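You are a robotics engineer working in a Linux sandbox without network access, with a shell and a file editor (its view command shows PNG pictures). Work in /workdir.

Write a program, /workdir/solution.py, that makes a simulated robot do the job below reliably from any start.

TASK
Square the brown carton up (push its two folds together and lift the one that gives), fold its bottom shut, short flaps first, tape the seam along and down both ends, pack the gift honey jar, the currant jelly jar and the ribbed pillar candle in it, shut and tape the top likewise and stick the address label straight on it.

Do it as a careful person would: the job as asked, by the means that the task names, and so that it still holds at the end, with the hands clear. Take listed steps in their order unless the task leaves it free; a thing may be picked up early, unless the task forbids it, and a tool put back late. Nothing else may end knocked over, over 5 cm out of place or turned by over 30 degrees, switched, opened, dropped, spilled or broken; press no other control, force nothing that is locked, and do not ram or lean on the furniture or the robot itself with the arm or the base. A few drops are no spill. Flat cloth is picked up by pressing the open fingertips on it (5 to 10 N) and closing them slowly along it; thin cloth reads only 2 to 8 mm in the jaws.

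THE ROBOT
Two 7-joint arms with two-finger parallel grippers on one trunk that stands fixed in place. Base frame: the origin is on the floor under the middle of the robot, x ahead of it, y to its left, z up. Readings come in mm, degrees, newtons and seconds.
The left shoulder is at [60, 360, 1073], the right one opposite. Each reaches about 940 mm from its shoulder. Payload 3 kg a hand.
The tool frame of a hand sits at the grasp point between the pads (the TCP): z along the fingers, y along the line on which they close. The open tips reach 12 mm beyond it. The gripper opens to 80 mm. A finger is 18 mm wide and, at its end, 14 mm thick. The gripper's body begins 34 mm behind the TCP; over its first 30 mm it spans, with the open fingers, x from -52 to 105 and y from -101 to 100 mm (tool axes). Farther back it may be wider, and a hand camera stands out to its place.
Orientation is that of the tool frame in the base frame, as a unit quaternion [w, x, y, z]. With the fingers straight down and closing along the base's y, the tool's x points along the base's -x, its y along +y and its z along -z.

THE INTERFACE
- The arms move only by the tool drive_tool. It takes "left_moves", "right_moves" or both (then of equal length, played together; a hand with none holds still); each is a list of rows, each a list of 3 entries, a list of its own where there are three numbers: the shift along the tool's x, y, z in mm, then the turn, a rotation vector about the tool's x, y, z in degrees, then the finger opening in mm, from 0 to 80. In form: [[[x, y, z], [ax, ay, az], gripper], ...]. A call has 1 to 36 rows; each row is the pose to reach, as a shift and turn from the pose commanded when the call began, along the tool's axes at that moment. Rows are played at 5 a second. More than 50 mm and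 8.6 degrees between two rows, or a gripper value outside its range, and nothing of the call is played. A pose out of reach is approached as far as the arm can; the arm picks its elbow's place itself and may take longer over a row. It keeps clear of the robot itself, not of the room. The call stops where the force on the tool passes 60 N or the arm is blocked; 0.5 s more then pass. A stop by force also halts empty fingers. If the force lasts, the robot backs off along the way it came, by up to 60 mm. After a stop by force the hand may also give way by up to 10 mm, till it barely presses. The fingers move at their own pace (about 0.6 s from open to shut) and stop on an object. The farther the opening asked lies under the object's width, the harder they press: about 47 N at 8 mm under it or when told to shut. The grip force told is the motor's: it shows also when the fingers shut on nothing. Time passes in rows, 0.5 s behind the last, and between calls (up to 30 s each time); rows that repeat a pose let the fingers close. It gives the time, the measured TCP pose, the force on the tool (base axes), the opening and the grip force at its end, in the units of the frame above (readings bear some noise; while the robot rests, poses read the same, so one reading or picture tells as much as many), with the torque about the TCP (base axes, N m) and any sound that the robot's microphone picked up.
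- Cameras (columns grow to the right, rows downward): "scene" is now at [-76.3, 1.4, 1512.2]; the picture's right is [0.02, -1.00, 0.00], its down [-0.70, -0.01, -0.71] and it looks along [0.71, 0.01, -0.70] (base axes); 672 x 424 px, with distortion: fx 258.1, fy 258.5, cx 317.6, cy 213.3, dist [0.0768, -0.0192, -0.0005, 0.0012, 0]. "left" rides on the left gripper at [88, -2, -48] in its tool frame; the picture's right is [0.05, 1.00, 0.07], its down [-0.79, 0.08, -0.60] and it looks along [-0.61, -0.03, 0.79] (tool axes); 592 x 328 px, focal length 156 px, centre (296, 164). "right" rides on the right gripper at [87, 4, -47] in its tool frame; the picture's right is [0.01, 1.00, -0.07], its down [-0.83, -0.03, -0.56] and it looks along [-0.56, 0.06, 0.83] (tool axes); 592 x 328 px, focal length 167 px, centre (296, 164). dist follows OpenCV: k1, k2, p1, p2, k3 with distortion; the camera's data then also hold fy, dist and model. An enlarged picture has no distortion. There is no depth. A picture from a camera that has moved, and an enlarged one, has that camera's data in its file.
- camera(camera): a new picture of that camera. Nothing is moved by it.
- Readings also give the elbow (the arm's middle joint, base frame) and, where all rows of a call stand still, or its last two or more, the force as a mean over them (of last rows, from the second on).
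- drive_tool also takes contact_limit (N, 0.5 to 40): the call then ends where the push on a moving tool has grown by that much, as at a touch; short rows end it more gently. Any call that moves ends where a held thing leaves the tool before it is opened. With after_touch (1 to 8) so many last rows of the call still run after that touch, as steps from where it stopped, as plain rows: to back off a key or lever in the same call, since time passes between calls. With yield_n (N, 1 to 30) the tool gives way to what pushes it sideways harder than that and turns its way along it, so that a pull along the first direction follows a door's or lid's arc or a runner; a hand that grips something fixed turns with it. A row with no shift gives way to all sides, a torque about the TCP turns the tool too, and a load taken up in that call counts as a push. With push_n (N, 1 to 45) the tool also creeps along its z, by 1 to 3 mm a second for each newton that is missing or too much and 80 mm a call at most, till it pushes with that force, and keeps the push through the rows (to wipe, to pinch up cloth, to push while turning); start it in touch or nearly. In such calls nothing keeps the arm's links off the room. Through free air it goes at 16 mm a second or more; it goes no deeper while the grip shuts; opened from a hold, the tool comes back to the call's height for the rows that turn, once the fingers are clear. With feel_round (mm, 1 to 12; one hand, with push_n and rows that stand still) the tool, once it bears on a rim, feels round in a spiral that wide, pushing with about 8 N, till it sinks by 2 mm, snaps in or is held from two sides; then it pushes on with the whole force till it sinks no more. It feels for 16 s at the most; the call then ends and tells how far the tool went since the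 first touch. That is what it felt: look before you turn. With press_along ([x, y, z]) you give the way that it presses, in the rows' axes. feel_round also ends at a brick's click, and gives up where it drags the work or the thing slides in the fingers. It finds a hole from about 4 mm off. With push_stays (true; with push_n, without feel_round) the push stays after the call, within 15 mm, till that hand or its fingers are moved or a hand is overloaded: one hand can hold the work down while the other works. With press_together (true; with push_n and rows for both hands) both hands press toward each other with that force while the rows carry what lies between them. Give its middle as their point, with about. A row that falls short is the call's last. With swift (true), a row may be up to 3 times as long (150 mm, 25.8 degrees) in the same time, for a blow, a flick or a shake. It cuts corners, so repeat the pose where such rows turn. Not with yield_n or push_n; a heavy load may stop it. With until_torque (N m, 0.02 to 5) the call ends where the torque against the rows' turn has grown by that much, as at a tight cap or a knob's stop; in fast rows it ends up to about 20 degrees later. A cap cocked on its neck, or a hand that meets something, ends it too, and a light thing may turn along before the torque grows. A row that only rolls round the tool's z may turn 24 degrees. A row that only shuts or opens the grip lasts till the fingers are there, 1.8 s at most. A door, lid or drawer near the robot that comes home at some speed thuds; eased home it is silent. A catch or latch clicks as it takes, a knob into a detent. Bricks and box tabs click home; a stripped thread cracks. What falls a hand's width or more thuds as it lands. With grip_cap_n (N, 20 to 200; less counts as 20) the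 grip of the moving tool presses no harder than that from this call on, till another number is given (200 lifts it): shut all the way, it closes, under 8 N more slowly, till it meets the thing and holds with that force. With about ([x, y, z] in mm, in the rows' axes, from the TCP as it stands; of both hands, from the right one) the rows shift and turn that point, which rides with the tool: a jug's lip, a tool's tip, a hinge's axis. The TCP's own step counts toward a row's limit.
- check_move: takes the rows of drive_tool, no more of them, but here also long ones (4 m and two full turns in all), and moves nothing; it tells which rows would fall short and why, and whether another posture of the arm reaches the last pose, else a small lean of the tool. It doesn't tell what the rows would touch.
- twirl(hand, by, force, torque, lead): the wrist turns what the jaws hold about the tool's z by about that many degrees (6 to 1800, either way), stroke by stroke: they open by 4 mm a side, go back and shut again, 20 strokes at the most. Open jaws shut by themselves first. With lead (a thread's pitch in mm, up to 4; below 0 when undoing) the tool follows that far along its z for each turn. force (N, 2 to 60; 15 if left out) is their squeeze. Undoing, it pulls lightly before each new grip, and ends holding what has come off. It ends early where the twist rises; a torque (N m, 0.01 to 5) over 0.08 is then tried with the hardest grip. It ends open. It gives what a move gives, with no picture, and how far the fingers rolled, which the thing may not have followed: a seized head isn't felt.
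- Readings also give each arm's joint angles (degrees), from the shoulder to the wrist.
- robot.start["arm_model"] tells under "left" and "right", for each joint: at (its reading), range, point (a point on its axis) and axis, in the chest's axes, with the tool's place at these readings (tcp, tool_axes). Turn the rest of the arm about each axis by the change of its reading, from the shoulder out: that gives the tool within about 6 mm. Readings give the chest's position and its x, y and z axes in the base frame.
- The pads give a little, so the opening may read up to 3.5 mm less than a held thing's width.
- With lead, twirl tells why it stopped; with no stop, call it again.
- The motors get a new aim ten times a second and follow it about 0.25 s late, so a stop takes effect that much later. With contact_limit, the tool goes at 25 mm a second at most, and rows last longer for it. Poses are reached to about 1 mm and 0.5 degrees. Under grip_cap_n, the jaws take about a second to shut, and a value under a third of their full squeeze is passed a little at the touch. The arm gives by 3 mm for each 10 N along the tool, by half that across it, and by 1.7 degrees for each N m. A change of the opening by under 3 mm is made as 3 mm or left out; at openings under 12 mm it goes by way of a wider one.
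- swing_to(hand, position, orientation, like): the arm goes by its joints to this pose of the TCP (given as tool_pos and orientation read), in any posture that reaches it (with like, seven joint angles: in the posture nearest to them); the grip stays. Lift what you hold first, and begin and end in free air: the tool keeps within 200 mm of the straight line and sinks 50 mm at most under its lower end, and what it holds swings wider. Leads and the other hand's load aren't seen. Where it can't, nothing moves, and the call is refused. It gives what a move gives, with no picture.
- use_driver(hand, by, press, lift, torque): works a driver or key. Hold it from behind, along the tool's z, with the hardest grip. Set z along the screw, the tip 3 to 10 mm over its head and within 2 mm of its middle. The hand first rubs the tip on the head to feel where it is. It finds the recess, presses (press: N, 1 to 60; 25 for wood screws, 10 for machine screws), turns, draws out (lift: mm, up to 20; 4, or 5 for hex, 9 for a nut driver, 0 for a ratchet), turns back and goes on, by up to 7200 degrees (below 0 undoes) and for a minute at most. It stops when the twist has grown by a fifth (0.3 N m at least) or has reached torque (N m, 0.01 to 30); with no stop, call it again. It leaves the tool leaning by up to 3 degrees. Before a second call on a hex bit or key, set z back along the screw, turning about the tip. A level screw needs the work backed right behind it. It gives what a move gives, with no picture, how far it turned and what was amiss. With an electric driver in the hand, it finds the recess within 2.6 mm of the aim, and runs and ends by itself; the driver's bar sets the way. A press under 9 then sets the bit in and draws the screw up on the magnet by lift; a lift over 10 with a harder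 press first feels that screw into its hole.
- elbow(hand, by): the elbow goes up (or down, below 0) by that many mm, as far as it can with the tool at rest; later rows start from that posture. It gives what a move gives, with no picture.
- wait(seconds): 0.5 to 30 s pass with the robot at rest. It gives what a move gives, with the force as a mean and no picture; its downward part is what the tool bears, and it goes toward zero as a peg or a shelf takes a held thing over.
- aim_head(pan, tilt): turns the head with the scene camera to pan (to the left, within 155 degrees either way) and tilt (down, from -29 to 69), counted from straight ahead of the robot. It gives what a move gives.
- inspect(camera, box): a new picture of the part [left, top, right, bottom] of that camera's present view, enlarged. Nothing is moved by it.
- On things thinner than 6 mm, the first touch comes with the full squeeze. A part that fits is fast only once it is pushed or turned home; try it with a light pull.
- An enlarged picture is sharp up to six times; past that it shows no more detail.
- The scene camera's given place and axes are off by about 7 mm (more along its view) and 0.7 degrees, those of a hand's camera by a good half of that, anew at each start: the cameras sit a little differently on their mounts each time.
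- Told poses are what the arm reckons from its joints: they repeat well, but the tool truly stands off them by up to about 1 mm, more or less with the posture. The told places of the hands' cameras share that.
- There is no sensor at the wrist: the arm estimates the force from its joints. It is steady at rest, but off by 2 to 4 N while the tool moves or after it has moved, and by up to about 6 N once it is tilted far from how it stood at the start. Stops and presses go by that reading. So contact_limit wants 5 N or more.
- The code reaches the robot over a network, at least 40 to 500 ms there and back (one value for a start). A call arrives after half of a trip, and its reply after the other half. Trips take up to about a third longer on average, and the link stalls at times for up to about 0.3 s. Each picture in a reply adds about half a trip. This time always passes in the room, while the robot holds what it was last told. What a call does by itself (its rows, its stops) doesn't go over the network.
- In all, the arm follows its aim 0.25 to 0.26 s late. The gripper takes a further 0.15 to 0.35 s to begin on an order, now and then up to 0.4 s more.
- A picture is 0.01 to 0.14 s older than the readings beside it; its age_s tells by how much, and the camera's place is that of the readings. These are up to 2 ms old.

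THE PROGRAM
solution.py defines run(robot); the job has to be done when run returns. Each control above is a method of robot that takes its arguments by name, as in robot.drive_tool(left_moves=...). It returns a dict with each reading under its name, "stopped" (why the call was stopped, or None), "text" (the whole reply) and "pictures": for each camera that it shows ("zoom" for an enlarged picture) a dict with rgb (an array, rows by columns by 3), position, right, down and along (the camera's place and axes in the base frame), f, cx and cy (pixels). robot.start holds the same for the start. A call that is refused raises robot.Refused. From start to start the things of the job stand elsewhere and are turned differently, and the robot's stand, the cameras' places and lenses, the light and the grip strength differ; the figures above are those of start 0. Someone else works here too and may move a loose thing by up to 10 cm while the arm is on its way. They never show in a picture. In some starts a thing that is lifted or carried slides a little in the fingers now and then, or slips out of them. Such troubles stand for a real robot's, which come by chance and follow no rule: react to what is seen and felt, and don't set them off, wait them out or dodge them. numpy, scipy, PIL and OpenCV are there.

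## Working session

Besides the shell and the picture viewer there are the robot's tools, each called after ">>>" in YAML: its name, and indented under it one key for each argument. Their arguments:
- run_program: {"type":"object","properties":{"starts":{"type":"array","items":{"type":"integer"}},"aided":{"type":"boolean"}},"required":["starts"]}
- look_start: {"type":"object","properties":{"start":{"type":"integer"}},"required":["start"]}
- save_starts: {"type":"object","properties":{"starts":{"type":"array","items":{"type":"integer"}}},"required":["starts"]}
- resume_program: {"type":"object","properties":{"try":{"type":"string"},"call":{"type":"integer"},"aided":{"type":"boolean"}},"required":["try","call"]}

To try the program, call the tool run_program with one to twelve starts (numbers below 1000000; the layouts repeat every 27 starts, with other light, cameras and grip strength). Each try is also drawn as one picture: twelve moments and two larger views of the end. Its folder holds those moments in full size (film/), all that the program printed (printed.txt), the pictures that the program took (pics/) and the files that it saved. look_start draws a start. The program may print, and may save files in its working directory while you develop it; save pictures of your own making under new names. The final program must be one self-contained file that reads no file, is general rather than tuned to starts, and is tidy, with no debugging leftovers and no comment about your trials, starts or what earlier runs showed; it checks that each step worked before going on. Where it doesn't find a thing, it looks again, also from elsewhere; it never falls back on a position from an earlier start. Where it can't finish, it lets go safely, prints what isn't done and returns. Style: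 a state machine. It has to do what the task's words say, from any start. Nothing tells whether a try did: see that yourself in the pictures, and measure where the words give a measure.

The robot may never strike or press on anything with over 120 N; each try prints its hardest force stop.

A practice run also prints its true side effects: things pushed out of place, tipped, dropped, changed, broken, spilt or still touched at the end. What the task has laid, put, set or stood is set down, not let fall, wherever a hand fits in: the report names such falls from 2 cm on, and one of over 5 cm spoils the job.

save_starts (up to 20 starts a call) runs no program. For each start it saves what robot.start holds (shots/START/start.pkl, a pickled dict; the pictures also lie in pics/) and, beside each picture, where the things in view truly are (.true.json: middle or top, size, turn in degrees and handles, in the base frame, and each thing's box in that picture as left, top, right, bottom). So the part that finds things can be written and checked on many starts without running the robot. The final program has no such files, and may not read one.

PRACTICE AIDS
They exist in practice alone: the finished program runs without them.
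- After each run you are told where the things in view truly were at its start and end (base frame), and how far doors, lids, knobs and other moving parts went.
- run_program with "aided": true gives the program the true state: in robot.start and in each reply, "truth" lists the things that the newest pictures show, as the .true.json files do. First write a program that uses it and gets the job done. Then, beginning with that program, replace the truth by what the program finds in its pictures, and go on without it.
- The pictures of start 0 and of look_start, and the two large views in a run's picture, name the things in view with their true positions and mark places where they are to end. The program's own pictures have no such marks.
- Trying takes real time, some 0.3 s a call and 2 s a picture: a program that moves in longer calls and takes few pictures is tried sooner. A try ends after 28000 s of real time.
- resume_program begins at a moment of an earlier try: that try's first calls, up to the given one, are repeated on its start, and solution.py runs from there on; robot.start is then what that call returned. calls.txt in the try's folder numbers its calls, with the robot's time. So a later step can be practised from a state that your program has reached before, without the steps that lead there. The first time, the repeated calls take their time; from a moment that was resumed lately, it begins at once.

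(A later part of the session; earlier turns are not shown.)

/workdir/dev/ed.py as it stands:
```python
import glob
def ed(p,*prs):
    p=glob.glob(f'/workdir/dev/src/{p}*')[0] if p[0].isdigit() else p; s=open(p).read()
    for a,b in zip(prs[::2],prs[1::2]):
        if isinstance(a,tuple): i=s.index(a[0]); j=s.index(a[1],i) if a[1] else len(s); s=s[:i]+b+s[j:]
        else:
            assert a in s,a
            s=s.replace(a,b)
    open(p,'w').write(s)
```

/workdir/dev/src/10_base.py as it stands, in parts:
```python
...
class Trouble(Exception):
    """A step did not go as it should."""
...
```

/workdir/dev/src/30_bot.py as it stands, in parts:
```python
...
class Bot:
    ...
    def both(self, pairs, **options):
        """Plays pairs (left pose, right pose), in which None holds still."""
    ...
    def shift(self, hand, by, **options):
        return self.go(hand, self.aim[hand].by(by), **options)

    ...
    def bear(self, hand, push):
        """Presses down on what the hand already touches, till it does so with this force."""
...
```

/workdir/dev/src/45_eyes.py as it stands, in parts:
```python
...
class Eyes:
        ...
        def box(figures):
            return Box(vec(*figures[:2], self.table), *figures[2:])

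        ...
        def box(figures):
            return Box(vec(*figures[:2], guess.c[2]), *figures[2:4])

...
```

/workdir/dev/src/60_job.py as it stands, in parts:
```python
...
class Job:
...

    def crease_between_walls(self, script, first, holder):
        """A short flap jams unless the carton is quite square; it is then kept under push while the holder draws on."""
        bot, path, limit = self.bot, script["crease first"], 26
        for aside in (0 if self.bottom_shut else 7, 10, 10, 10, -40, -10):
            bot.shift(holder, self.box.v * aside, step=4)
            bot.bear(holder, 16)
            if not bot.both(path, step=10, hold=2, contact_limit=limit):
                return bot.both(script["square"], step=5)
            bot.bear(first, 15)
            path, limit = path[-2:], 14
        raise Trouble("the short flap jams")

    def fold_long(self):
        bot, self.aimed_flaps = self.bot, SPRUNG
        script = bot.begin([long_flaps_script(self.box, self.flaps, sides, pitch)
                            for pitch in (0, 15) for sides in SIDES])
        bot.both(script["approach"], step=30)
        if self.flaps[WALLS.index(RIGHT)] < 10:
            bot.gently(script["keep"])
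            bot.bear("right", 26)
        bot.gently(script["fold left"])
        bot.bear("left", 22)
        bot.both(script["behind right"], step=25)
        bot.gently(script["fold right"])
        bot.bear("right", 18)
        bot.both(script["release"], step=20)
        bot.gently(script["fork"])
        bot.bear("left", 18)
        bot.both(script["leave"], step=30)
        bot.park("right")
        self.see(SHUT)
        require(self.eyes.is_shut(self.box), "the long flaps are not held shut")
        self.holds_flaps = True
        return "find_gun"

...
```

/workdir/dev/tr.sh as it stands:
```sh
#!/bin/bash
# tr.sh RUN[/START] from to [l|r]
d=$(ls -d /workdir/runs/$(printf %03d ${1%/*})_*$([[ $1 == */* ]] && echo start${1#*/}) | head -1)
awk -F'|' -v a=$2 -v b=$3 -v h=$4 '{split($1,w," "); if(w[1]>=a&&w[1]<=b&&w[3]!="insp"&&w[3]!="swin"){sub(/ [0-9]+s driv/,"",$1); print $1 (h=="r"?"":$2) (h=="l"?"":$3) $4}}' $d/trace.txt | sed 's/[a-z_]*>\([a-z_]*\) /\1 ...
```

```bash
cd /workdir/dev && ./tr.sh 108/174 120 200 | cut -c1-170; grep -n "Trouble\|carton\|==" ../runs/108_start174/log.txt | tail -22 | cut -c1-220
```

```text
120 fold_short draw l* 531,-147,991 F1,-1,2 T0.1,0,0.1 g3.4/22 r 785,-246,1065 F1,1,1 T0,0.2,0 g0/16 
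121 fold_short behind first l 531,-146,991 F1,-1,2 T0.1,0,0 g3.4/21 r* 773,-238,994 F-1,1,1 T0,0.1,-0.1 g0/16 
122 bear l* 532,-146,990 F-1,0,11 T0.1,0,0.1 g3.4/22 r 772,-238,995 F0,2,0 T0,0.2,-0.1 g0/16 
123 bear l* 532,-147,990 F-2,0,14 T0.2,0.1,0.1 g3.4/22 r 772,-238,995 F-1,2,0 T0,0.1,-0.1 g0/16 
124 gently tip first l 532,-147,990 F-1,-1,14 T0.1,0.2,0.1 g3.4/22 r* 759,-231,981 F1,1,11 T0,0.4,0 g79.6/0 
125 fold_short square l* 545,-116,989 F-4,-3,4 T-0.1,0.1,0 g3.4/22 r 759,-231,979 F2,3,6 T-0.3,0.2,-0.1 g79.6/0 
126 crease_between_walls l* 548,-110,989 F-3,-3,3 T-0.1,0.3,0 g3.4/22 r 759,-231,978 F2,3,6 T-0.3,0.3,-0.1 g79.6/0 
127 _short>bear l* 548,-110,989 F-4,-2,10 T-0.1,0.3,0 g3.4/22 r 759,-230,978 F2,3,5 T-0.3,0.3,-0.1 g79.6/0 
128 _short>bear l* 548,-110,989 F-4,-2,15 T-0.1,0.3,0 g3.4/22 r 759,-230,978 F3,3,5 T-0.3,0.2,-0.1 g79.6/0 
129 crease_between_walls l 550,-107,989 F0,-2,2 T0.1,0.3,0.1 g3.4/22 r* 748,-222,948 F0,-3,4 T0,0.3,0.2 g79.4/0 TOUCH
130 _short>bear l 550,-107,989 F0,-1,2 T0.1,0.3,0.1 g3.4/22 r* 747,-222,947 F-1,-3,9 T0.1,0.4,0.2 g79.6/0 
131 _short>bear l 550,-107,989 F1,0,1 T0,0.3,0.1 g3.4/22 r* 747,-222,946 F0,-3,11 T0.2,0.5,0.2 g79.6/0 
132 crease_between_walls l* 554,-100,989 F-1,-3,1 T0,0.2,0.1 g3.4/23 r 747,-221,943 F-1,0,5 T0,0.2,0.1 g79.8/0 
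133 _short>bear l* 555,-100,989 F-3,-2,10 T0.1,0.2,0.1 g3.4/22 r 747,-221,943 F0,0,4 T0,0.2,0.1 g79.8/0 
134 _short>bear l* 555,-100,989 F-2,-2,14 T0.1,0.3,0.1 g3.4/22 r 747,-221,943 F0,1,4 T0,0.2,0.1 g79.8/0 
135 crease_between_walls l 555,-100,989 F0,-2,1 T0.2,0.2,0 g3.4/22 r* 746,-222,942 F1,1,3 T-0.1,0.3,-0.1 g79.8/0 TOUCH
136 _short>bear l 555,-100,989 F0,-2,2 T0.2,0.2,0.1 g3.4/22 r* 746,-221,938 F-1,2,4 T-0.1,0.3,0 g80/0 
137 _short>bear l 555,-100,989 F0,-1,2 T0.2,0.2,0.1 g3.4/22 r* 745,-221,935 F0,0,6 T0,0.5,0.1 g80/0 
138 _short>bear l 555,-100,989 F0,-1,2 T0.2,0.2,0.1 g3.4/22 r* 746,-221,932 F2,1,5 T-0.1,0.6,0.1 g80/0 
139 _short>bear l 555,-100,989 F0,-2,2 T0.2,0.2,0.1 g3.4/22 r* 746,-222,928 F1,0,6 T-0.1,0.5,0.1 g79.8/0 
140 _short>bear l 555,-100,989 F0,-1,2 T0.2,0.2,0 g3.4/22 r* 746,-222,925 F0,-1,6 T0,0.5,0.1 g79.8/0 
141 _short>bear l 555,-100,989 F0,-2,2 T0.2,0.2,0.1 g3.4/23 r* 746,-222,923 F0,0,5 T0.1,0.4,0 g79.8/0 
142 _short>bear l 555,-100,989 F0,-2,2 T0.2,0.2,0 g3.4/21 r* 747,-223,919 F0,0,6 T0,0.2,0 g79.4/0 
143 260s wait goes_well l 555,-100,989 F0,-2,2 T0.2,0.2,0.1 g3.4/22 r 747,-223,919 F0,0,6 T0,0.2,0 g79.4/0 
144 back_off>goes_well>jaws l* 556,-100,988 F0,-1,3 T0.2,-0.1,0.1 g19.3/0 r 747,-222,919 F-1,0,5 T0,0.2,-0.1 g79.8/0 
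145 back_off>rise l* 555,-100,1036 F0,-1,-2 T-0.1,0.1,0 g19.3/0 r 746,-223,919 F-1,-1,6 T-0.1,0.3,0 g79.8/0 
146 back_off>park l* 486,119,1075 F2,-1,-2 T-0.1,0.2,0 g19.3/0 r 746,-222,919 F-1,1,5 T-0.2,0.2,-0.1 g79.8/0 
148 back_off>rise l 401,449,1300 F1,-1,1 T0,0.1,0.3 g19.3/0 r* 745,-222,1034 F0,2,1 T-0.3,0.1,-0.1 g80/0 
149 back_off>park l 401,450,1300 F0,-1,0 T0.1,0.1,0.2 g19.3/0 r* 627,-245,1074 F-1,1,1 T-0.1,0.2,-0.1 g80/0 
153 fold_short>swing l* 400,450,1300 F1,-1,-1 T0,0.2,0.4 g44.3/0 r 400,-450,1300 F0,0,1 T0.2,0.2,0 g80/0 
155 fold_short>swing l 482,120,1077 F0,-1,-1 T0,0.2,0.2 g44.3/0 r* 400,-450,1300 F-1,0,1 T0.1,0,0.1 g0/14 
157 fold_short approach l* 552,-104,1045 F2,-2,-2 T-0.1,0.2,0.1 g44.3/0 r* 786,-246,1063 F-1,0,1 T0,-0.1,-0.1 g0/15 
158 reach straddle l* 552,-104,990 F2,-2,-1 T-0.1,0.1,0 g44.3/0 r 786,-247,1064 F-1,3,0 T-0.2,0.1,0 g0/14 
159 jaws l* 552,-104,990 F2,-2,-1 T-0.1,0.2,0 g3.4/22 r 786,-247,1064 F0,3,0 T-0.2,0.1,0 g0/13 
160 fold_short draw l* 544,-121,991 F3,-2,-1 T0,0.2,0 g3.4/22 r 786,-247,1064 F-1,2,0 T-0.1,0.1,-0.1 g0/14 
161 fold_short behind first l 544,-121,991 F1,-1,1 T0,0.1,0.1 g3.4/22 r* 772,-240,995 F-1,2,0 T-0.2,0.1,-0.1 g0/14 
162 bear l* 544,-121,991 F0,-1,8 T0.1,0.2,0.1 g3.4/22 r 772,-239,994 F-1,2,1 T-0.2,0.1,-0.1 g0/14 
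163 bear l* 544,-121,991 F-1,0,13 T0.2,0.2,0.1 g3.4/22 r 772,-239,995 F-1,2,1 T-0.2,0.1,-0.1 g0/14 
164 gently tip first l 544,-121,991 F-1,0,13 T0.2,0.2,0.1 g3.4/22 r* 759,-231,976 F0,0,1 T0.1,0.3,-0.1 g80/0 
165 fold_short square l* 547,-115,990 F0,-3,3 T0.1,0.1,0.2 g3.4/22 r 759,-231,976 F0,0,1 T0.1,0.3,0 g80/0 
166 crease_between_walls l* 550,-109,990 F-1,-3,2 T-0.1,0.2,0.2 g3.4/22 r 759,-231,976 F0,0,1 T0.1,0.3,-0.1 g80/0 
167 _short>bear l* 550,-110,990 F-3,-2,11 T0.1,0.2,0.2 g3.4/22 r 759,-231,976 F0,0,1 T0.1,0.3,-0.1 g80/0 
168 _short>bear l* 550,-110,990 F-2,-2,14 T0.1,0.2,0.2 g3.4/22 r 759,-231,976 F0,0,1 T0.1,0.3,0 g80/0 
169 crease_between_walls l 552,-108,990 F0,-2,1 T0.2,0.2,0.2 g3.4/22 r* 748,-224,937 F2,2,1 T-0.1,0.4,0.2 g79.8/0 TOUCH
170 _short>bear l 551,-108,990 F0,-1,3 T0.2,0.1,0.2 g3.4/22 r* 747,-224,934 F3,2,4 T0,0.4,0.1 g79.8/0 
171 _short>bear l 551,-108,990 F0,-1,4 T0.1,0.1,0.2 g3.4/22 r* 747,-224,930 F1,2,4 T0,0.2,0.1 g79.8/0 
172 _short>bear l 551,-108,990 F0,-1,4 T0.1,0.1,0.2 g3.4/22 r* 747,-224,927 F1,2,5 T-0.1,0.2,0.1 g79.8/0 
173 _short>bear l 551,-108,990 F0,-1,4 T0.1,0.1,0.2 g3.4/22 r* 747,-225,924 F1,2,4 T-0.2,0.1,-0.1 g79.6/0 
174 _short>bear l 551,-108,990 F0,-1,4 T0.1,0.1,0.2 g3.4/22 r* 747,-225,921 F2,2,6 T-0.1,0.4,-0.1 g79.6/0 
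175 _short>bear l 551,-108,990 F0,-1,4 T0.1,0.1,0.2 g3.4/22 r* 748,-225,918 F3,0,7 T0.1,0.6,0.1 g79.6/0 
176 _short>bear l 551,-108,990 F0,-1,4 T0.1,0.1,0.2 g3.4/23 r* 747,-225,915 F1,2,5 T-0.1,0.2,0 g79.8/0 
177 328s wait goes_well l 551,-108,990 F0,-1,4 T0.1,0.1,0.2 g3.4/22 r 747,-225,915 F1,2,5 T-0.1,0.2,0 g79.8/0 
178 back_off>goes_well>jaws l* 551,-108,990 F1,0,1 T0,0.1,0.2 g19.3/0 r 748,-225,914 F-1,0,6 T-0.1,0.2,0.2 g79.8/0 
179 back_off>rise l* 552,-107,1036 F1,-1,-1 T0,0.1,0 g19.3/0 r 748,-225,914 F-1,0,6 T-0.1,0.2,0.1 g79.8/0 
180 back_off>park l* 480,120,1075 F2,-1,-2 T-0.1,0.3,0.1 g19.3/0 r 747,-225,913 F-2,0,5 T0,0.2,0.1 g79.8/0 
182 back_off>rise l 400,450,1300 F-1,-1,1 T0.1,-0.1,0.2 g19.3/0 r* 746,-224,1036 F0,2,1 T-0.1,0,0 g80/0 
183 back_off>park l 400,450,1300 F-1,0,-1 T0,0,0 g19.3/0 r* 628,-246,1075 F0,2,1 T-0.2,0.1,0 g80/0 
187 fold_short>swing l* 400,450,1300 F1,-1,0 T0.1,0.1,0.2 g44.3/0 r 400,-450,1300 F0,1,3 T0,0.1,0 g80/0 
189 fold_short>swing l 478,120,1078 F2,0,-2 T-0.1,0.3,0.2 g44.3/0 r* 400,-450,1300 F1,1,0 T-0.1,0.1,0.1 g0/16 
191 fold_short approach l* 550,-114,1044 F2,-1,-2 T-0.2,0.2,0 g44.3/0 r* 786,-246,1065 F-1,4,0 T-0.3,-0.1,-0.1 g0/17 
192 reach straddle l* 550,-113,990 F2,0,3 T0.1,0.1,0 g44.3/0 r 786,-246,1064 F-2,3,0 T-0.1,-0.1,-0.1 g0/17 
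193 jaws l* 550,-113,990 F1,-3,3 T0.2,0,-0.2 g3.4/22 r 786,-246,1064 F-2,3,0 T-0.1,-0.1,-0.1 g0/17 
194 fold_short draw l* 542,-121,991 F2,-1,0 T-0.1,0.1,0.2 g3.4/22 r 786,-246,1064 F-2,3,0 T-0.1,-0.1,-0.1 g0/16 
195 fold_short behind first l 542,-121,991 F1,0,1 T0,0.1,0.1 g3.4/22 r* 773,-238,994 F0,2,2 T-0.1,0.1,0.1 g0/17 
196 bear l* 542,-121,990 F-1,0,10 T0.1,0.1,0.1 g3.4/22 r 773,-238,995 F0,2,2 T-0.1,0.1,0.1 g0/18 
197 bear l* 543,-121,991 F-1,0,14 T0.1,0.1,0.1 g3.4/22 r 773,-238,995 F0,2,2 T-0.1,0.1,0.1 g0/16 
198 gently tip first l 543,-121,991 F-1,0,14 T0.1,0.1,0.1 g3.4/22 r* 760,-230,977 F-1,1,2 T0.1,0.1,-0.1 g80/0 
199 fold_short square l* 546,-116,990 F-2,-3,4 T-0.1,0.2,0.2 g3.4/22 r 760,-230,977 F-1,1,2 T0.1,0.1,-0.1 g80/0 
200 crease_between_walls l* 548,-110,990 F-2,-3,4 T0,0,0.2 g3.4/22 r 760,-230,976 F-1,0,2 T0.1,0.1,-0.1 g80/0 
19:=find_carton@150
23:=find_carton@184
27:== end @218 t=413
```

```bash
cd /workdir/dev && cat ../runs/108_start174/log.txt | cut -c1-200 | tail -16; ./tr.sh 108/176 1 400 | grep -A14 "crease_between" | head -24 | cut -c1-170; grep -n "def pusher" -A14 src/50_scripts.py; cat src/35_things.py
```

```text
   lyin 656,-112,-26,88 fit 0.27 FAIL
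   upri 641,-151,-26,88 [nan,nan,nan,nan] tilt 90 e 9,-6,0,-7 [1,-0,-0,-0] fit 0.55
=spread@95
   upri 637,-156,-17,88 [nan,nan,nan,nan] tilt 90 e 13,-6,-0,-7 [-1,0,0,-74] fit 0.58
=fold_short@114
fold_short: the right hand finds nothing firm to press on ['self.crease_between_walls(script, first, seco']  @142
=find_carton@150
   upri 658,-143,-27,88 [nan,nan,nan,nan] tilt 90 e 0,-0,0,-0 [0,71,-2,-70] fit 0.56
=fold_short@152
fold_short: the right hand finds nothing firm to press on ['self.crease_between_walls(script, first, seco']  @176
=find_carton@184
   upri 657,-152,-26,88 [nan,nan,nan,nan] tilt 90 e 0,-0,-1,0 [-1,74,-2,-70] fit 0.54
=fold_short@186
fold_short: the right hand finds nothing firm to press on ['self.crease_between_walls(script, first, seco']  @210
== end @218 t=413
    end  ('617,-226,876', -26.0, 90) ('653,-153,918', -26.0)
146 crease_between_walls l* 570,-138,975 F-3,-3,3 T-0.2,-0.4,-0.1 g3.4/25 r 779,-260,962 F1,0,7 T-0.1,0.3,0.1 g79.9/0 
147 _short>bear l* 571,-139,975 F-5,-2,10 T-0.2,-0.3,-0.1 g3.4/25 r 779,-260,962 F1,0,7 T-0.2,0.3,0.1 g79.9/0 
148 _short>bear l* 571,-139,975 F-6,-2,14 T-0.1,-0.3,-0.1 g3.4/25 r 779,-260,962 F1,0,6 T-0.2,0.3,0 g79.9/0 
149 crease_between_walls l 571,-139,975 F-5,-2,13 T-0.1,-0.3,-0.1 g3.4/25 r* 768,-253,904 F0,2,6 T-0.2,0.2,0.2 g79.9/0 
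150 crease_between_walls square l* 569,-143,975 F1,3,3 T-0.3,0.1,-0.1 g3.4/24 r 768,-254,904 F-1,-1,6 T-0.2,0.3,0.3 g79.9/0 
151 fold_short anchor l 568,-144,975 F0,0,4 T-0.3,0,-0.2 g3.4/25 r* 799,-271,921 F-2,2,10 T0.1,0.5,0 g79.9/0 
152 bear l 568,-144,975 F0,0,4 T-0.3,0,-0.2 g3.4/25 r* 799,-271,920 F-2,1,18 T0.1,0.7,0.2 g79.9/0 
153 bear l 568,-144,975 F1,0,3 T-0.3,0,-0.3 g3.4/24 r* 799,-271,919 F-2,1,22 T0.2,0.9,0.2 g79.9/0 
154 bear l 568,-144,975 F1,0,3 T-0.3,0,-0.2 g3.4/25 r* 799,-271,919 F-2,1,24 T0.2,1.0,0.2 g79.9/0 
155 jaws l* 568,-144,974 F0,-1,2 T-0.1,-0.1,-0.2 g16.3/0 r 799,-271,918 F-2,1,23 T0.2,1.0,0.2 g79.9/0 
156 fold_short behind second l* 538,-128,980 F0,0,0 T-0.1,-0.1,-0.1 g0/46 r 800,-271,918 F1,1,21 T0.1,1.1,0.2 g79.9/0 
157 gently crease second l* 563,-141,895 F1,-2,5 T-0.2,-0.1,0 g79.9/0 r 799,-270,918 F-5,1,22 T0.2,0.7,0.1 g79.9/0 
158 fold_short leave l* 547,-132,1026 F-1,0,0 T-0.3,-0.3,-0.1 g79.9/0 r* 800,-272,1040 F0,1,1 T-0.1,0,0.2 g79.9/0 
159 park l* 468,120,1062 F0,-2,0 T-0.1,0,-0.1 g79.9/0 r* 636,-292,1060 F0,1,0 T-0.1,0.1,0.1 g79.9/0 
163 fold_long>swing l* 400,450,1300 F0,0,1 T-0.1,-0.1,0 g69.0/0 r 400,-450,1300 F1,1,1 T-0.1,0.2,0 g79.9/0 
166 fold_long approach l* 666,-90,990 F-2,-2,0 T-0.1,-0.2,-0.3 g69.0/0 r* 634,-253,980 F0,1,2 T-0.1,0.1,0.1 g79.9/0 
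167 gently keep l 666,-90,991 F-2,-2,0 T-0.1,-0.2,-0.2 g69.0/0 r* 634,-252,924 F-1,0,16 T-0.1,0.3,0.2 g79.9/0 
168 bear l 666,-90,991 F-2,-2,0 T-0.1,-0.2,-0.2 g69.0/0 r* 634,-252,923 F-3,0,22 T-0.1,0.2,0.2 g79.9/0 
169 gently fold left l* 648,-134,930 F-1,-4,7 T0,-0.2,-0.1 g0/46 r 635,-251,923 F-1,2,21 T-0.2,0.2,0.1 g79.9/0 
29:def pusher(point, out, lean, side, gap=80.0, pitch=0.0):
30-    """An open hand outside a flap, its inner finger on a point.
31-
32-    The hand leans outward by lean and is turned about out by pitch; side picks where its camera is.
33-    """
34-    R = turn(out, pitch) @ axes(leaning(out, lean), y=out * side)
35-    corner = FINGER_HALF_WIDTH * min(1.0, abs(pitch) / 10) * -np.sign(R[2, 0])
36-    return Pose.touching(point, R, (corner, -side * (gap / 2 + FINGER_THICKNESS), FINGER_END), gap)
37-
38-
39-def square_script(flat, lying):
40-    """The left finger stops the left fold; the right hand takes the right fold, lifts it and leans it over.
41-
42-    Of flat and lying, c is the middle of the wall that rests on the table.
43-    """


# ---------------------------------------------------------------- the things of the job

CARD = 3.7
HALF_LENGTH, HALF_WIDTH = 113.6, 83.0
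SHORT_HINGE, LONG_HINGE = (110.0, 44.0), (79.6, 48.0)
FLAP = 82.0
LID = 51.5
ON_FLAPS, ON_BOTTOM = 128.5, 50.5
FINGER_END, FINGER_HALF_WIDTH, FINGER_THICKNESS = 12.0, 9.0, 14.0
WALLS = NEAR, FAR, LEFT, RIGHT = (-1, 0), (1, 0), (0, 1), (0, -1)

# How far the flaps of these four walls are folded inward, at stages of the work.
UPRIGHT, ONE_OUT, FLARED = (0, 0, 0, 0), (0, 0, 0, -68), (-18, 0, -54, -68)
SPRUNG, SHUT = (57, 57, 45, 33), (90, 90, 90, 90)


@dataclass(frozen=True, eq=False)
class Box:
    """The carton: the middle of its walls, the way its seam runs (u, away from the robot), its corner angle."""
    c: np.ndarray
    yaw: float
    corner: float = 90.0

    @property
    def u(self):
        return heading(self.yaw)

    @property
    def v(self):
        return heading(self.yaw + 90)

    def at(self, along=0.0, across=0.0, up=0.0):
        return self.c + self.u * along + heading(self.yaw + self.corner) * across + Z * up

    def holds(self, point):
        return abs((point - self.c) @ self.u) < HALF_LENGTH and abs((point - self.c) @ self.v) < HALF_WIDTH

    def out(self, side):
        """The outward normal of a wall."""
        return side[0] * heading(self.yaw + self.corner - 90) + side[1] * self.v

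    def on_flap(self, side, angle, reach, face=CARD, aside=0.0):
        """A point of a wall's upper flap, when that is folded inward by angle; face is 0 on its inside."""
        if side[0]:
            hinge = self.at(side[0] * SHORT_HINGE[0], aside, SHORT_HINGE[1])
        else:
            hinge = self.at(aside, side[1] * LONG_HINGE[0], LONG_HINGE[1])
        out = self.out(side)
        return hinge + (Z * cos(angle) - out * sin(angle)) * reach + (out * cos(angle) + Z * sin(angle)) * face


@dataclass(frozen=True)
class Good:
    """A thing to pack: the radius and height of its round top, the height of the grip, the radius of its body."""
    name: str
    radius: float
    top: float
    grip: float
    body: float


GOODS = HONEY, JELLY, CANDLE = (Good("honey jar", 22, 70, 66, 25), Good("jelly jar", 22, 70, 66, 25),
                                Good("pillar candle", 23.5, 55, 56, 23.5))
BALL_RADIUS = 36.0
LABEL_HALF_LENGTH, LABEL_HALF_WIDTH, LABEL_HEIGHT = 57.0, 38.0, 75.5
GUN_HUB, GUN_HANDLE, GUN_BUTT = (37, 8, 53), (-88, -18, 29), -152.0
```

```bash
cd /workdir/dev && cat > e1.py <<'EOF'
from ed import ed
ed('60', ('    def crease_between_walls', '    def fold_long'), '''    def crease_between_walls(self, script, first, holder):
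        """A short flap jams unless the carton is quite square; it is then kept under push while the holder draws on."""
        bot, path, limit = self.bot, script["crease first"], 26
        for aside in (0 if self.bottom_shut else 7, 10, 10, 10, -40, -10):
            bot.shift(holder, self.box.v * aside, step=4)
            bot.bear(holder, 16)
            for _ in range(2):
                if not bot.both(path, step=10, hold=2, contact_limit=limit):
                    return bot.both(script["square"], step=5)
                path, limit = path[-2:], 14
            with suppress(Trouble):
                bot.bear(first, 15)
        raise Trouble("the short flap jams")

''')
EOF
python e1.py; ./tr.sh 108/137 478 560 | cut -c1-170; tail -32 ../runs/108_start137/log.txt | cut -c1-200
```

```text
478 gently fold right l 630,-94,864 F-1,0,19 T0.1,-0.1,0.2 g0/6 r* 691,-207,867 F2,2,4 T0.3,-0.1,-0.1 g0/0 
479 bear l 630,-94,864 F-1,0,18 T0.1,-0.2,0.2 g0/6 r* 691,-207,865 F0,1,11 T0.4,-0.1,-0.1 g0/0 
480 bear l 630,-94,864 F0,0,18 T0.1,-0.2,0.2 g0/6 r* 691,-207,865 F-1,1,15 T0.4,-0.1,-0.1 g0/0 
481 fold_long release l* 602,-68,974 F0,2,-1 T0,-0.2,0 g59.7/0 r 691,-207,865 F-2,1,15 T0.3,-0.1,-0.1 g0/0 
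482 gently fork l* 581,-103,862 F0,3,4 T0.1,-0.1,0 g35.6/1 r 691,-207,865 F-2,0,15 T0.4,-0.1,-0.1 g0/0 
483 bear l* 581,-103,862 F-2,5,11 T0.2,-0.1,0 g35.6/1 r 691,-207,865 F-2,0,15 T0.3,-0.1,-0.1 g0/0 
484 bear l* 581,-103,861 F-4,7,16 T0.2,0,0 g35.6/2 r 691,-207,864 F-2,1,15 T0.4,-0.1,-0.1 g0/0 
485 fold_long leave l 581,-106,862 F-2,2,16 T0.3,0.1,-0.1 g35.6/1 r* 623,-321,1014 F-1,0,0 T0.1,-0.2,-0.2 g0.7/0 
486 park l 581,-106,862 F-4,3,17 T0.3,0.1,-0.1 g35.6/1 r* 623,-322,1080 F0,-1,-2 T0.4,-0.1,-0.1 g0.7/0 
492 fetch_gun>swing left l 581,-106,862 F-4,2,16 T0.3,0.1,0 g35.6/1 r* 400,-450,1300 F0,0,-2 T0,-0.1,-0.1 g64.4/0 
494 fetch_gun approach l 581,-106,862 F-3,1,15 T0.4,0,0 g35.6/0 r* 698,-662,927 F-3,1,-1 T-0.1,-0.5,0 g64.4/0 
496 fetch_gun approach l 581,-106,862 F-3,2,16 T0.4,0,0 g35.6/0 r* 699,-662,823 F0,0,-2 T0,-0.1,0 g64.4/0 
497 reach reach l 581,-106,862 F-3,2,16 T0.3,0,0 g35.6/1 r* 699,-662,778 F-1,0,0 T0,0,0 g64.4/0 
498 jaws l 581,-106,862 F-4,2,16 T0.3,0,0 g35.6/1 r* 699,-662,778 F-2,0,-2 T-0.1,-0.5,0.1 g22.1/42 
499 fetch_gun lift l 581,-106,862 F-3,2,16 T0.4,0,0 g35.6/1 r* 698,-662,928 F-1,0,-6 T0,0.2,0 g22.1/42 
500 fetch_gun bring l 581,-106,862 F-3,1,17 T0.4,0.1,0 g35.6/1 r* 613,-375,978 F3,-2,-4 T0.4,0.1,0.5 g22.1/42 
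501 bear l* 581,-106,862 F-3,3,21 T0.4,0.1,0 g35.6/1 r 612,-375,977 F3,-2,-6 T0.5,0.1,0.4 g22.1/42 
502 bear l* 581,-106,862 F-5,4,25 T0.5,0.1,0 g35.6/1 r 612,-375,977 F3,-2,-6 T0.5,0.1,0.4 g22.1/42 
503 tape true up l 581,-106,862 F-4,4,25 T0.5,0.1,0 g35.6/1 r* 664,-276,979 F2,-4,3 T0.3,0.3,0.4 g22.1/41 
504 tape rise l 581,-106,862 F-4,4,25 T0.5,0.1,0 g35.6/0 r* 667,-292,1075 F2,-3,-6 T0.6,0,0.4 g22.1/42 
505 land l 581,-106,862 F-4,4,25 T0.5,0.1,0 g35.6/1 r* 696,-238,1077 F1,-4,1 T0.1,0.4,0.3 g22.1/42 
506 tape>land>touch l 581,-106,864 F0,2,3 T0.2,0.1,0.1 g35.6/1 r* 696,-239,1072 F1,-3,0 T0.3,0.5,0.2 g22.1/42 TOUCH
507 tape>feel l* 582,-106,861 F-7,5,30 T0.6,0.2,0.1 g35.6/0 r 696,-239,1072 F3,-3,-3 T0.4,0.2,0.3 g22.1/42 
508 tape>land>touch l 582,-107,863 F0,3,3 T0.2,0.2,0 g35.6/0 r* 696,-239,1072 F2,-2,-1 T0.2,0.2,0.3 g22.1/42 TOUCH
509 tape>feel l* 582,-107,861 F-5,2,28 T0.6,0.1,0.1 g35.6/0 r 696,-239,1072 F2,-2,-3 T0.2,0.1,0.3 g22.1/42 
510 climb l 582,-107,861 F-5,3,28 T0.6,0.1,0.1 g35.6/0 r* 692,-237,1098 F2,-3,-7 T0.6,0,0.3 g22.1/42 
511 climb l 582,-107,861 F-5,2,28 T0.6,0.1,0.1 g35.6/0 r* 819,-237,1013 F1,-3,-6 T0.6,0,0.3 g22.1/42 
512 climb l 582,-107,861 F-5,3,28 T0.6,0.1,0.1 g35.6/0 r* 813,-235,1013 F3,-3,-4 T0.5,0.2,0.4 g22.1/42 
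513 climb l 582,-107,861 F-5,3,28 T0.6,0.1,0.1 g35.6/0 r* 807,-232,1014 F9,-5,-6 T-0.1,-0.9,0.8 g22.1/42 
514 climb l 582,-107,861 F-5,3,28 T0.6,0.1,0.1 g35.6/0 r* 807,-232,1028 F7,-6,-6 T0.1,-0.9,0.7 g22.4/42 
515 climb l 582,-107,861 F-5,3,28 T0.6,0.1,0.1 g35.6/0 r* 807,-233,1042 F7,-5,-5 T0,-0.9,0.6 g22.4/42 
516 climb l 582,-107,861 F-5,3,28 T0.6,0.1,0.1 g35.6/0 r* 808,-232,1056 F9,-4,-6 T0.1,-0.8,0.7 g22.4/43 
517 climb l 582,-107,861 F-5,3,28 T0.6,0.1,0.1 g35.6/0 r* 810,-234,1086 F3,-2,-4 T0.5,0.1,0.4 g22.1/42 
518 land l 582,-107,861 F-5,2,28 T0.6,0.1,0.1 g35.6/0 r* 762,-206,1099 F3,-2,-4 T0.4,0.1,0.3 g22.1/42 
519 tape>land>touch l 582,-107,862 F0,3,4 T0.1,0.2,0.1 g35.6/0 r* 763,-206,1078 F2,-1,0 T0.4,0.3,0.2 g22.1/42 TOUCH
520 tape>feel l* 582,-107,861 F-3,1,27 T0.4,0.1,0.1 g35.6/1 r 761,-206,1078 F3,-1,-3 T0.5,0.2,0.3 g22.1/42 
521 tape>land>touch l 582,-108,862 F1,3,1 T-0.1,0.1,-0.1 g35.6/0 r* 762,-206,1078 F5,-1,-2 T0.6,0.1,0.5 g22.1/42 TOUCH
522 tape>feel l* 582,-108,861 F-1,0,25 T0.3,0,0.1 g35.6/0 r 762,-206,1078 F4,-1,-4 T0.5,0.1,0.4 g22.1/42 
523 roll_to l 582,-108,861 F-1,0,24 T0.3,0,0 g35.6/0 r* 760,-206,1078 F4,-1,3 T0.5,0.2,0.4 g22.1/42 
524 roll_to l 582,-108,861 F0,-1,24 T0.3,0.1,0 g35.6/0 r* 760,-206,1078 F5,-1,5 T0.6,0.1,0.4 g22.1/42 
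525 roll_to l 582,-108,861 F-1,0,24 T0.3,0,0 g35.6/0 r* 738,-194,1078 F6,-3,6 T0.3,-0.1,0.5 g22.1/42 
526 tape change l* 673,-94,910 F1,2,-1 T-0.1,0,0 g50.2/1 r 738,-194,1076 F2,-4,2 T0.1,0.6,0.2 g21.8/42 
527 tape change l* 671,-98,864 F-2,-1,2 T0,-0.1,-0.1 g49.8/0 r 738,-193,1077 F2,-1,3 T0.6,0.3,0.2 g21.8/42 
528 bear l* 671,-98,863 F-4,0,12 T0.2,0,-0.1 g49.8/0 r 738,-193,1077 F2,-1,2 T0.6,0.3,0.3 g21.8/42 
529 bear l* 671,-98,863 F-8,2,20 T0.3,0.1,-0.1 g49.8/0 r 737,-193,1077 F2,-1,2 T0.6,0.2,0.2 g21.8/42 
530 bear l* 671,-98,863 F-8,2,24 T0.3,0.2,-0.1 g49.8/0 r 737,-193,1077 F3,-1,2 T0.6,0.2,0.2 g21.8/42 
531 roll_to l 671,-98,863 F-8,2,24 T0.3,0.1,-0.1 g49.8/0 r* 737,-193,1077 F3,-1,2 T0.6,0.2,0.3 g21.8/42 
532 roll_to l 671,-98,863 F-8,2,24 T0.3,0.2,-0.1 g49.8/0 r* 738,-193,1077 F3,-1,4 T0.5,0.3,0.3 g21.8/42 
533 roll_to l 671,-98,863 F-8,2,24 T0.3,0.1,-0.1 g49.8/0 r* 709,-178,1077 F4,-3,6 T0.2,0,0.5 g21.8/42 
534 roll_to l 671,-98,863 F-8,2,24 T0.3,0.1,-0.1 g49.8/0 r* 680,-162,1077 F5,-2,8 T0.1,0,0.5 g21.8/42 
535 roll_to l 671,-98,863 F-8,2,24 T0.3,0.1,-0.1 g49.8/0 r* 651,-146,1077 F4,-4,7 T0.2,0.1,0.5 g21.8/42 
536 roll_to l 673,-98,863 F-4,0,23 T0.3,0.1,-0.1 g49.8/0 r* 621,-131,1072 F1,-3,-1 T0.1,0.4,0.3 g21.8/42 
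537 roll_to l 673,-98,863 F-4,0,23 T0.3,0.1,0 g49.8/0 r* 593,-114,1070 F4,-2,-6 T0.6,0.1,0.5 g22.1/42 
538 descend l 673,-98,863 F-4,0,23 T0.3,0.1,-0.1 g49.8/0 r* 563,-97,1082 F4,0,-4 T0.5,0.2,0.4 g22.1/42 
539 descend l 673,-98,863 F-4,0,23 T0.3,0.1,0 g49.8/0 r* 362,14,908 F1,-2,-4 T0.7,0.4,0.2 g22.1/42 
540 descend l 673,-98,863 F-4,0,23 T0.3,0.1,-0.1 g49.8/0 r* 362,14,878 F3,-2,-6 T0.8,0.3,0.3 g22.1/41 
541 tape>descend>touch l 673,-98,863 F-4,0,23 T0.3,0.1,-0.1 g49.8/0 r* 388,0,878 F4,-3,-5 T0.8,0.3,0.4 g22.1/42 
542 1121s wait goes_well l 673,-98,863 F-4,0,23 T0.3,0.1,-0.1 g49.8/0 r 388,0,878 F4,-3,-5 T0.8,0.3,0.4 g22.1/42 
543 back_off>put_back l 673,-98,863 F-5,1,24 T0.3,0.1,-0.1 g49.8/0 r* 588,-341,1098 F3,-3,-5 T0.6,0.1,0.4 g22.1/42 
544 back_off>put_back l 673,-98,863 F-4,1,23 T0.3,0.1,0 g49.8/0 r* 691,-663,792 F-1,0,-4 T0.1,0.1,0.1 g22.1/42 
545 back_off>put_back l 673,-98,863 F-4,1,23 T0.3,0.1,0 g49.8/0 r* 690,-663,792 F0,1,-6 T-0.1,0.2,-0.1 g22.1/42 
546 1140s wait back_off>put_back l 673,-98,863 F-4,1,23 T0.2,0.1,-0.1 g49.8/0 r 690,-663,792 F0,1,-6 T-0.1,0.2,-0.1 g22.1/42 
547 oes_well>put_back>touch l 673,-98,866 F0,2,5 T0.1,0,-0.1 g49.8/0 r* 691,-663,771 F-1,0,-6 T-0.1,0.2,0 g22.1/42 TOUCH
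548 goes_well>put_back>jaws l 673,-98,866 F0,3,4 T0.1,0,-0.1 g49.8/0 r* 691,-663,770 F-2,0,-2 T0,-0.3,0 g39.9/0 
549 back_off>rise l* 674,-98,993 F0,-1,-3 T0.1,0,-0.3 g49.8/0 r 691,-663,770 F-2,0,-1 T0,-0.3,0 g39.9/0 
550 back_off>park l* 525,120,1077 F-1,1,-2 T-0.1,-0.1,-0.2 g49.8/0 r 692,-662,770 F-2,1,-1 T-0.1,-0.2,-0.1 g39.9/0 
552 back_off>rise l 400,450,1300 F-1,0,-2 T0.1,-0.1,-0.2 g49.8/0 r* 691,-663,900 F-3,-1,-3 T0.2,-0.4,-0.1 g39.9/0 
553 back_off>park l 400,450,1300 F-1,0,-2 T0.1,-0.2,-0.1 g49.8/0 r* 584,-611,1079 F-1,-1,-2 T0.2,-0.3,-0.1 g39.9/0 
557 return_gun>swing left l 400,450,1300 F-1,1,-3 T0.1,-0.1,-0.1 g49.8/0 r* 400,-450,1300 F0,1,-1 T-0.1,-0.1,-0.1 g66.0/0 
559 return_gun approach l 400,450,1300 F1,1,-3 T-0.2,0.1,-0.1 g49.8/0 r* 608,-659,820 F-2,0,-1 T0.2,-0.3,-0.2 g66.0/0 
560 reach reach l 400,450,1300 F1,1,-3 T-0.2,0.1,-0.1 g49.8/0 r* 632,-658,781 F0,0,-1 T0.1,-0.1,-0.1 g66.0/0 
   upri 662,-149,-31,92 [nan,nan,nan,nan] tilt 90 e -6,1,0,-1 [54,51,-50,-69] fit 0.54
=fold_long@466
   upri 670,-154,-29,91 [90,90,90,90] tilt 90 e -5,1,-0,0 [0,0,1,-0] fit 0.44
=find_gun@489
=fetch_gun@491
=tape@500
tape: the gun's roller does not find the near wall ['run.descend()']  @541
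=find_gun@554
=return_gun@556
 [562] return_gun:16 r 632,-658,893 F-0,-1,-1 g11 STOP  row 9 (right hand): the held thing left the tool; the commanded pose is no
return_gun: stopped in row 9 (right hand): the held thing left the tool; the co ['bot.both(script["lift"], step=15, hold=3)']  @562
=find_gun@568
=check_tape@570
   upri 695,-148,-57,92 [nan,nan,nan,nan] tilt 90 e -7,1,0,-1 [90,90,91,71] fit 0.42
check_tape: the seam is not taped all along ['require(eyes.is_shut(self.box) and eyes.seam_']  @572
=find_carton@575
   upri 695,-148,-57,92 [nan,nan,nan,nan] tilt 90 e -5,3,-0,-0 [88,84,48,32] fit 0.50
=fold_long@577
   plan 0/8 margin -47
fold_long: the arms cannot reach the work ['script = bot.begin([long_flaps_script(self.bo']  @577
=find_carton@580
   upri 695,-148,-57,92 [nan,nan,nan,nan] tilt 90 e -5,2,0,-1 [88,84,48,32] fit 0.48
=fold_long@582
   plan 0/8 margin -54
fold_long: the arms cannot reach the work ['script = bot.begin([long_flaps_script(self.bo']  @582
=find_carton@585
   upri 695,-148,-57,92 [nan,nan,nan,nan] tilt 90 e -5,3,-0,-0 [88,84,48,32] fit 0.54
=fold_long@587
   plan 0/8 margin -54
fold_long: the arms cannot reach the work ['script = bot.begin([long_flaps_script(self.bo']  @587
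== end @590 t=1271
    end  ('761,-101,799', -57.0, 90) ('693,-146,757', -57.0)
```

```bash
cd /workdir/dev && ls ../runs/108_start137/ ../runs/108_start137/film; ls ../runs/108_start137/pics | tail -30 | tr '\n' ' '; sed -n 520,545p ../runs/108_start137/calls.txt | cut -c1-200
```

```text
../runs/108_start137/:
calls.txt
film
film.png
joints.txt
log.txt
pics
printed.txt
see_0027_lying_carton_.pkl
see_0029_label_.pkl
see_0032_gun_.pkl
see_0034_good_hon.pkl
see_0035_good_jel.pkl
see_0036_good_pil.pkl
see_0040_good_near_pil.pkl
see_0055_lying_carton_.pkl
see_0057_label_.pkl
see_0060_gun_.pkl
see_0062_good_hon.pkl
see_0063_good_jel.pkl
see_0064_good_pil.pkl
see_0069_good_near_pil.pkl
see_0079_good_near_pil.pkl
see_0084_lying_carton_.pkl
see_0086_label_.pkl
see_0089_gun_.pkl
see_0091_good_hon.pkl
see_0092_good_jel.pkl
see_0093_good_pil.pkl
see_0098_good_near_hon.pkl
see_0108_good_near_hon.pkl
see_0113_lying_carton_.pkl
see_0115_label_.pkl
see_0118_gun_.pkl
see_0120_good_hon.pkl
see_0121_good_jel.pkl
see_0122_good_pil.pkl
see_0125_lying_carton_.pkl
see_0132_lying_carton_.pkl
see_0134_label_.pkl
see_0137_gun_.pkl
see_0139_good_hon.pkl
see_0140_good_jel.pkl
see_0141_good_pil.pkl
see_0146_lying_carton_.pkl
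see_0160_lying_carton_.pkl
see_0172_lying_carton_.pkl
see_0173_upright_carton_.pkl
see_0192_upright_carton_.pkl
see_0220_upright_carton_.pkl
see_0244_upright_carton_.pkl
see_0245_is_shut_.pkl
see_0247_gun_.pkl
see_0318_gun_.pkl
see_0319_upright_carton_.pkl
see_0320_is_shut_.pkl
see_0321_seam_is_taped_.pkl
see_0322_end_is_taped_.pkl
see_0326_end_is_taped_.pkl
see_0349_upright_carton_.pkl
see_0350_seam_is_taped_.pkl
see_0375_upright_carton_.pkl
see_0376_good_hon.pkl
see_0377_good_jel.pkl
see_0378_good_pil.pkl
see_0382_good_near_hon.pkl
see_0392_good_near_hon.pkl
see_0396_upright_carton_.pkl
see_0397_good_jel.pkl
see_0398_good_pil.pkl
see_0402_good_near_pil.pkl
see_0413_good_near_pil.pkl
see_0417_upright_carton_.pkl
see_0418_good_jel.pkl
see_0422_good_near_jel.pkl
see_0432_good_near_jel.pkl
see_0436_upright_carton_.pkl
see_0466_upright_carton_.pkl
see_0488_upright_carton_.pkl
see_0489_is_shut_.pkl
see_0491_gun_.pkl
see_0556_gun_.pkl
see_0570_gun_.pkl
see_0571_upright_carton_.pkl
see_0572_is_shut_.pkl
see_0576_upright_carton_.pkl
see_0577_is_shut_.pkl
see_0581_upright_carton_.pkl
see_0582_is_shut_.pkl
see_0586_upright_carton_.pkl
see_0587_is_shut_.pkl
solution.py
st_0000_prepare.pkl
st_0016_feel_table.pkl
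st_0025_survey.pkl
st_0036_clear_way.pkl
st_0052_find_good.pkl
st_0053_survey.pkl
st_0064_clear_way.pkl
st_0082_survey.pkl
st_0093_clear_way.pkl
st_0111_survey.pkl
st_0122_nudge.pkl
st_0130_survey.pkl
st_0141_square.pkl
st_0160_stand_up.pkl
st_0171_find_tube.pkl
st_0173_spread.pkl
st_0192_fold_short.pkl
st_0220_fold_long.pkl
st_0245_find_gun.pkl
st_0247_fetch_gun.pkl
st_0256_tape.pkl
st_0316_find_gun.pkl
st_0318_check_tape.pkl
st_0328_turn_over.pkl
st_0348_find_side_up.pkl
st_0350_spread.pkl
st_0375_pack.pkl
st_0396_pack.pkl
st_0417_pack.pkl
st_0436_fold_short.pkl
st_0436_pack.pkl
st_0466_fold_long.pkl
st_0489_find_gun.pkl
st_0491_fetch_gun.pkl
st_0500_tape.pkl
st_0554_find_gun.pkl
st_0556_return_gun.pkl
st_0568_find_gun.pkl
st_0570_check_tape.pkl
st_0575_find_carton.pkl
st_0577_fold_long.pkl
st_0580_find_carton.pkl
st_0582_fold_long.pkl
st_0585_find_carton.pkl
st_0587_fold_long.pkl
st_0590_end.pkl
trace.txt

../runs/108_start137/film:
00_0s.png
01_39s.png
02_95s.png
03_140s.png
04_198s.png
05_308s.png
06_429s.png
07_671s.png
08_787s.png
09_922s.png
10_1138s.png
11_1271s.png
550_zoom.json 550_zoom.png 613_zoom.json 613_zoom.png 614_zoom.json 614_zoom.png 627_zoom.json 627_zoom.png 628_zoom.json 628_zoom.png 629_zoom.json 629_zoom.png 630_zoom.json 630_zoom.png 634_zoom.json 634_zoom.png 635_zoom.json 635_zoom.png 640_zoom.json 640_zoom.png 641_zoom.json 641_zoom.png 645_zoom.json 645_zoom.png 646_zoom.json 646_zoom.png 650_scene.json 650_scene.png 651_zoom.json 651_zoom.png 520 1075.2 s drive_tool
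521 1076.4 s drive_tool
522 1078.6 s drive_tool
523 1079.8 s drive_tool
524 1081.0 s drive_tool
525 1082.7 s drive_tool
526 1087.5 s drive_tool
527 1089.8 s drive_tool
528 1091.2 s drive_tool
529 1092.6 s drive_tool
530 1093.8 s drive_tool
531 1095.0 s drive_tool
532 1096.2 s drive_tool
533 1098.0 s drive_tool
534 1099.9 s drive_tool
535 1101.7 s drive_tool
536 1103.5 s drive_tool
537 1105.3 s drive_tool
538 1107.3 s drive_tool
539 1115.2 s drive_tool
540 1117.2 s drive_tool
541 1119.8 s drive_tool
542 1121.4 s wait
543 1129.2 s drive_tool
544 1137.1 s drive_tool
545 1138.1 s drive_tool
```

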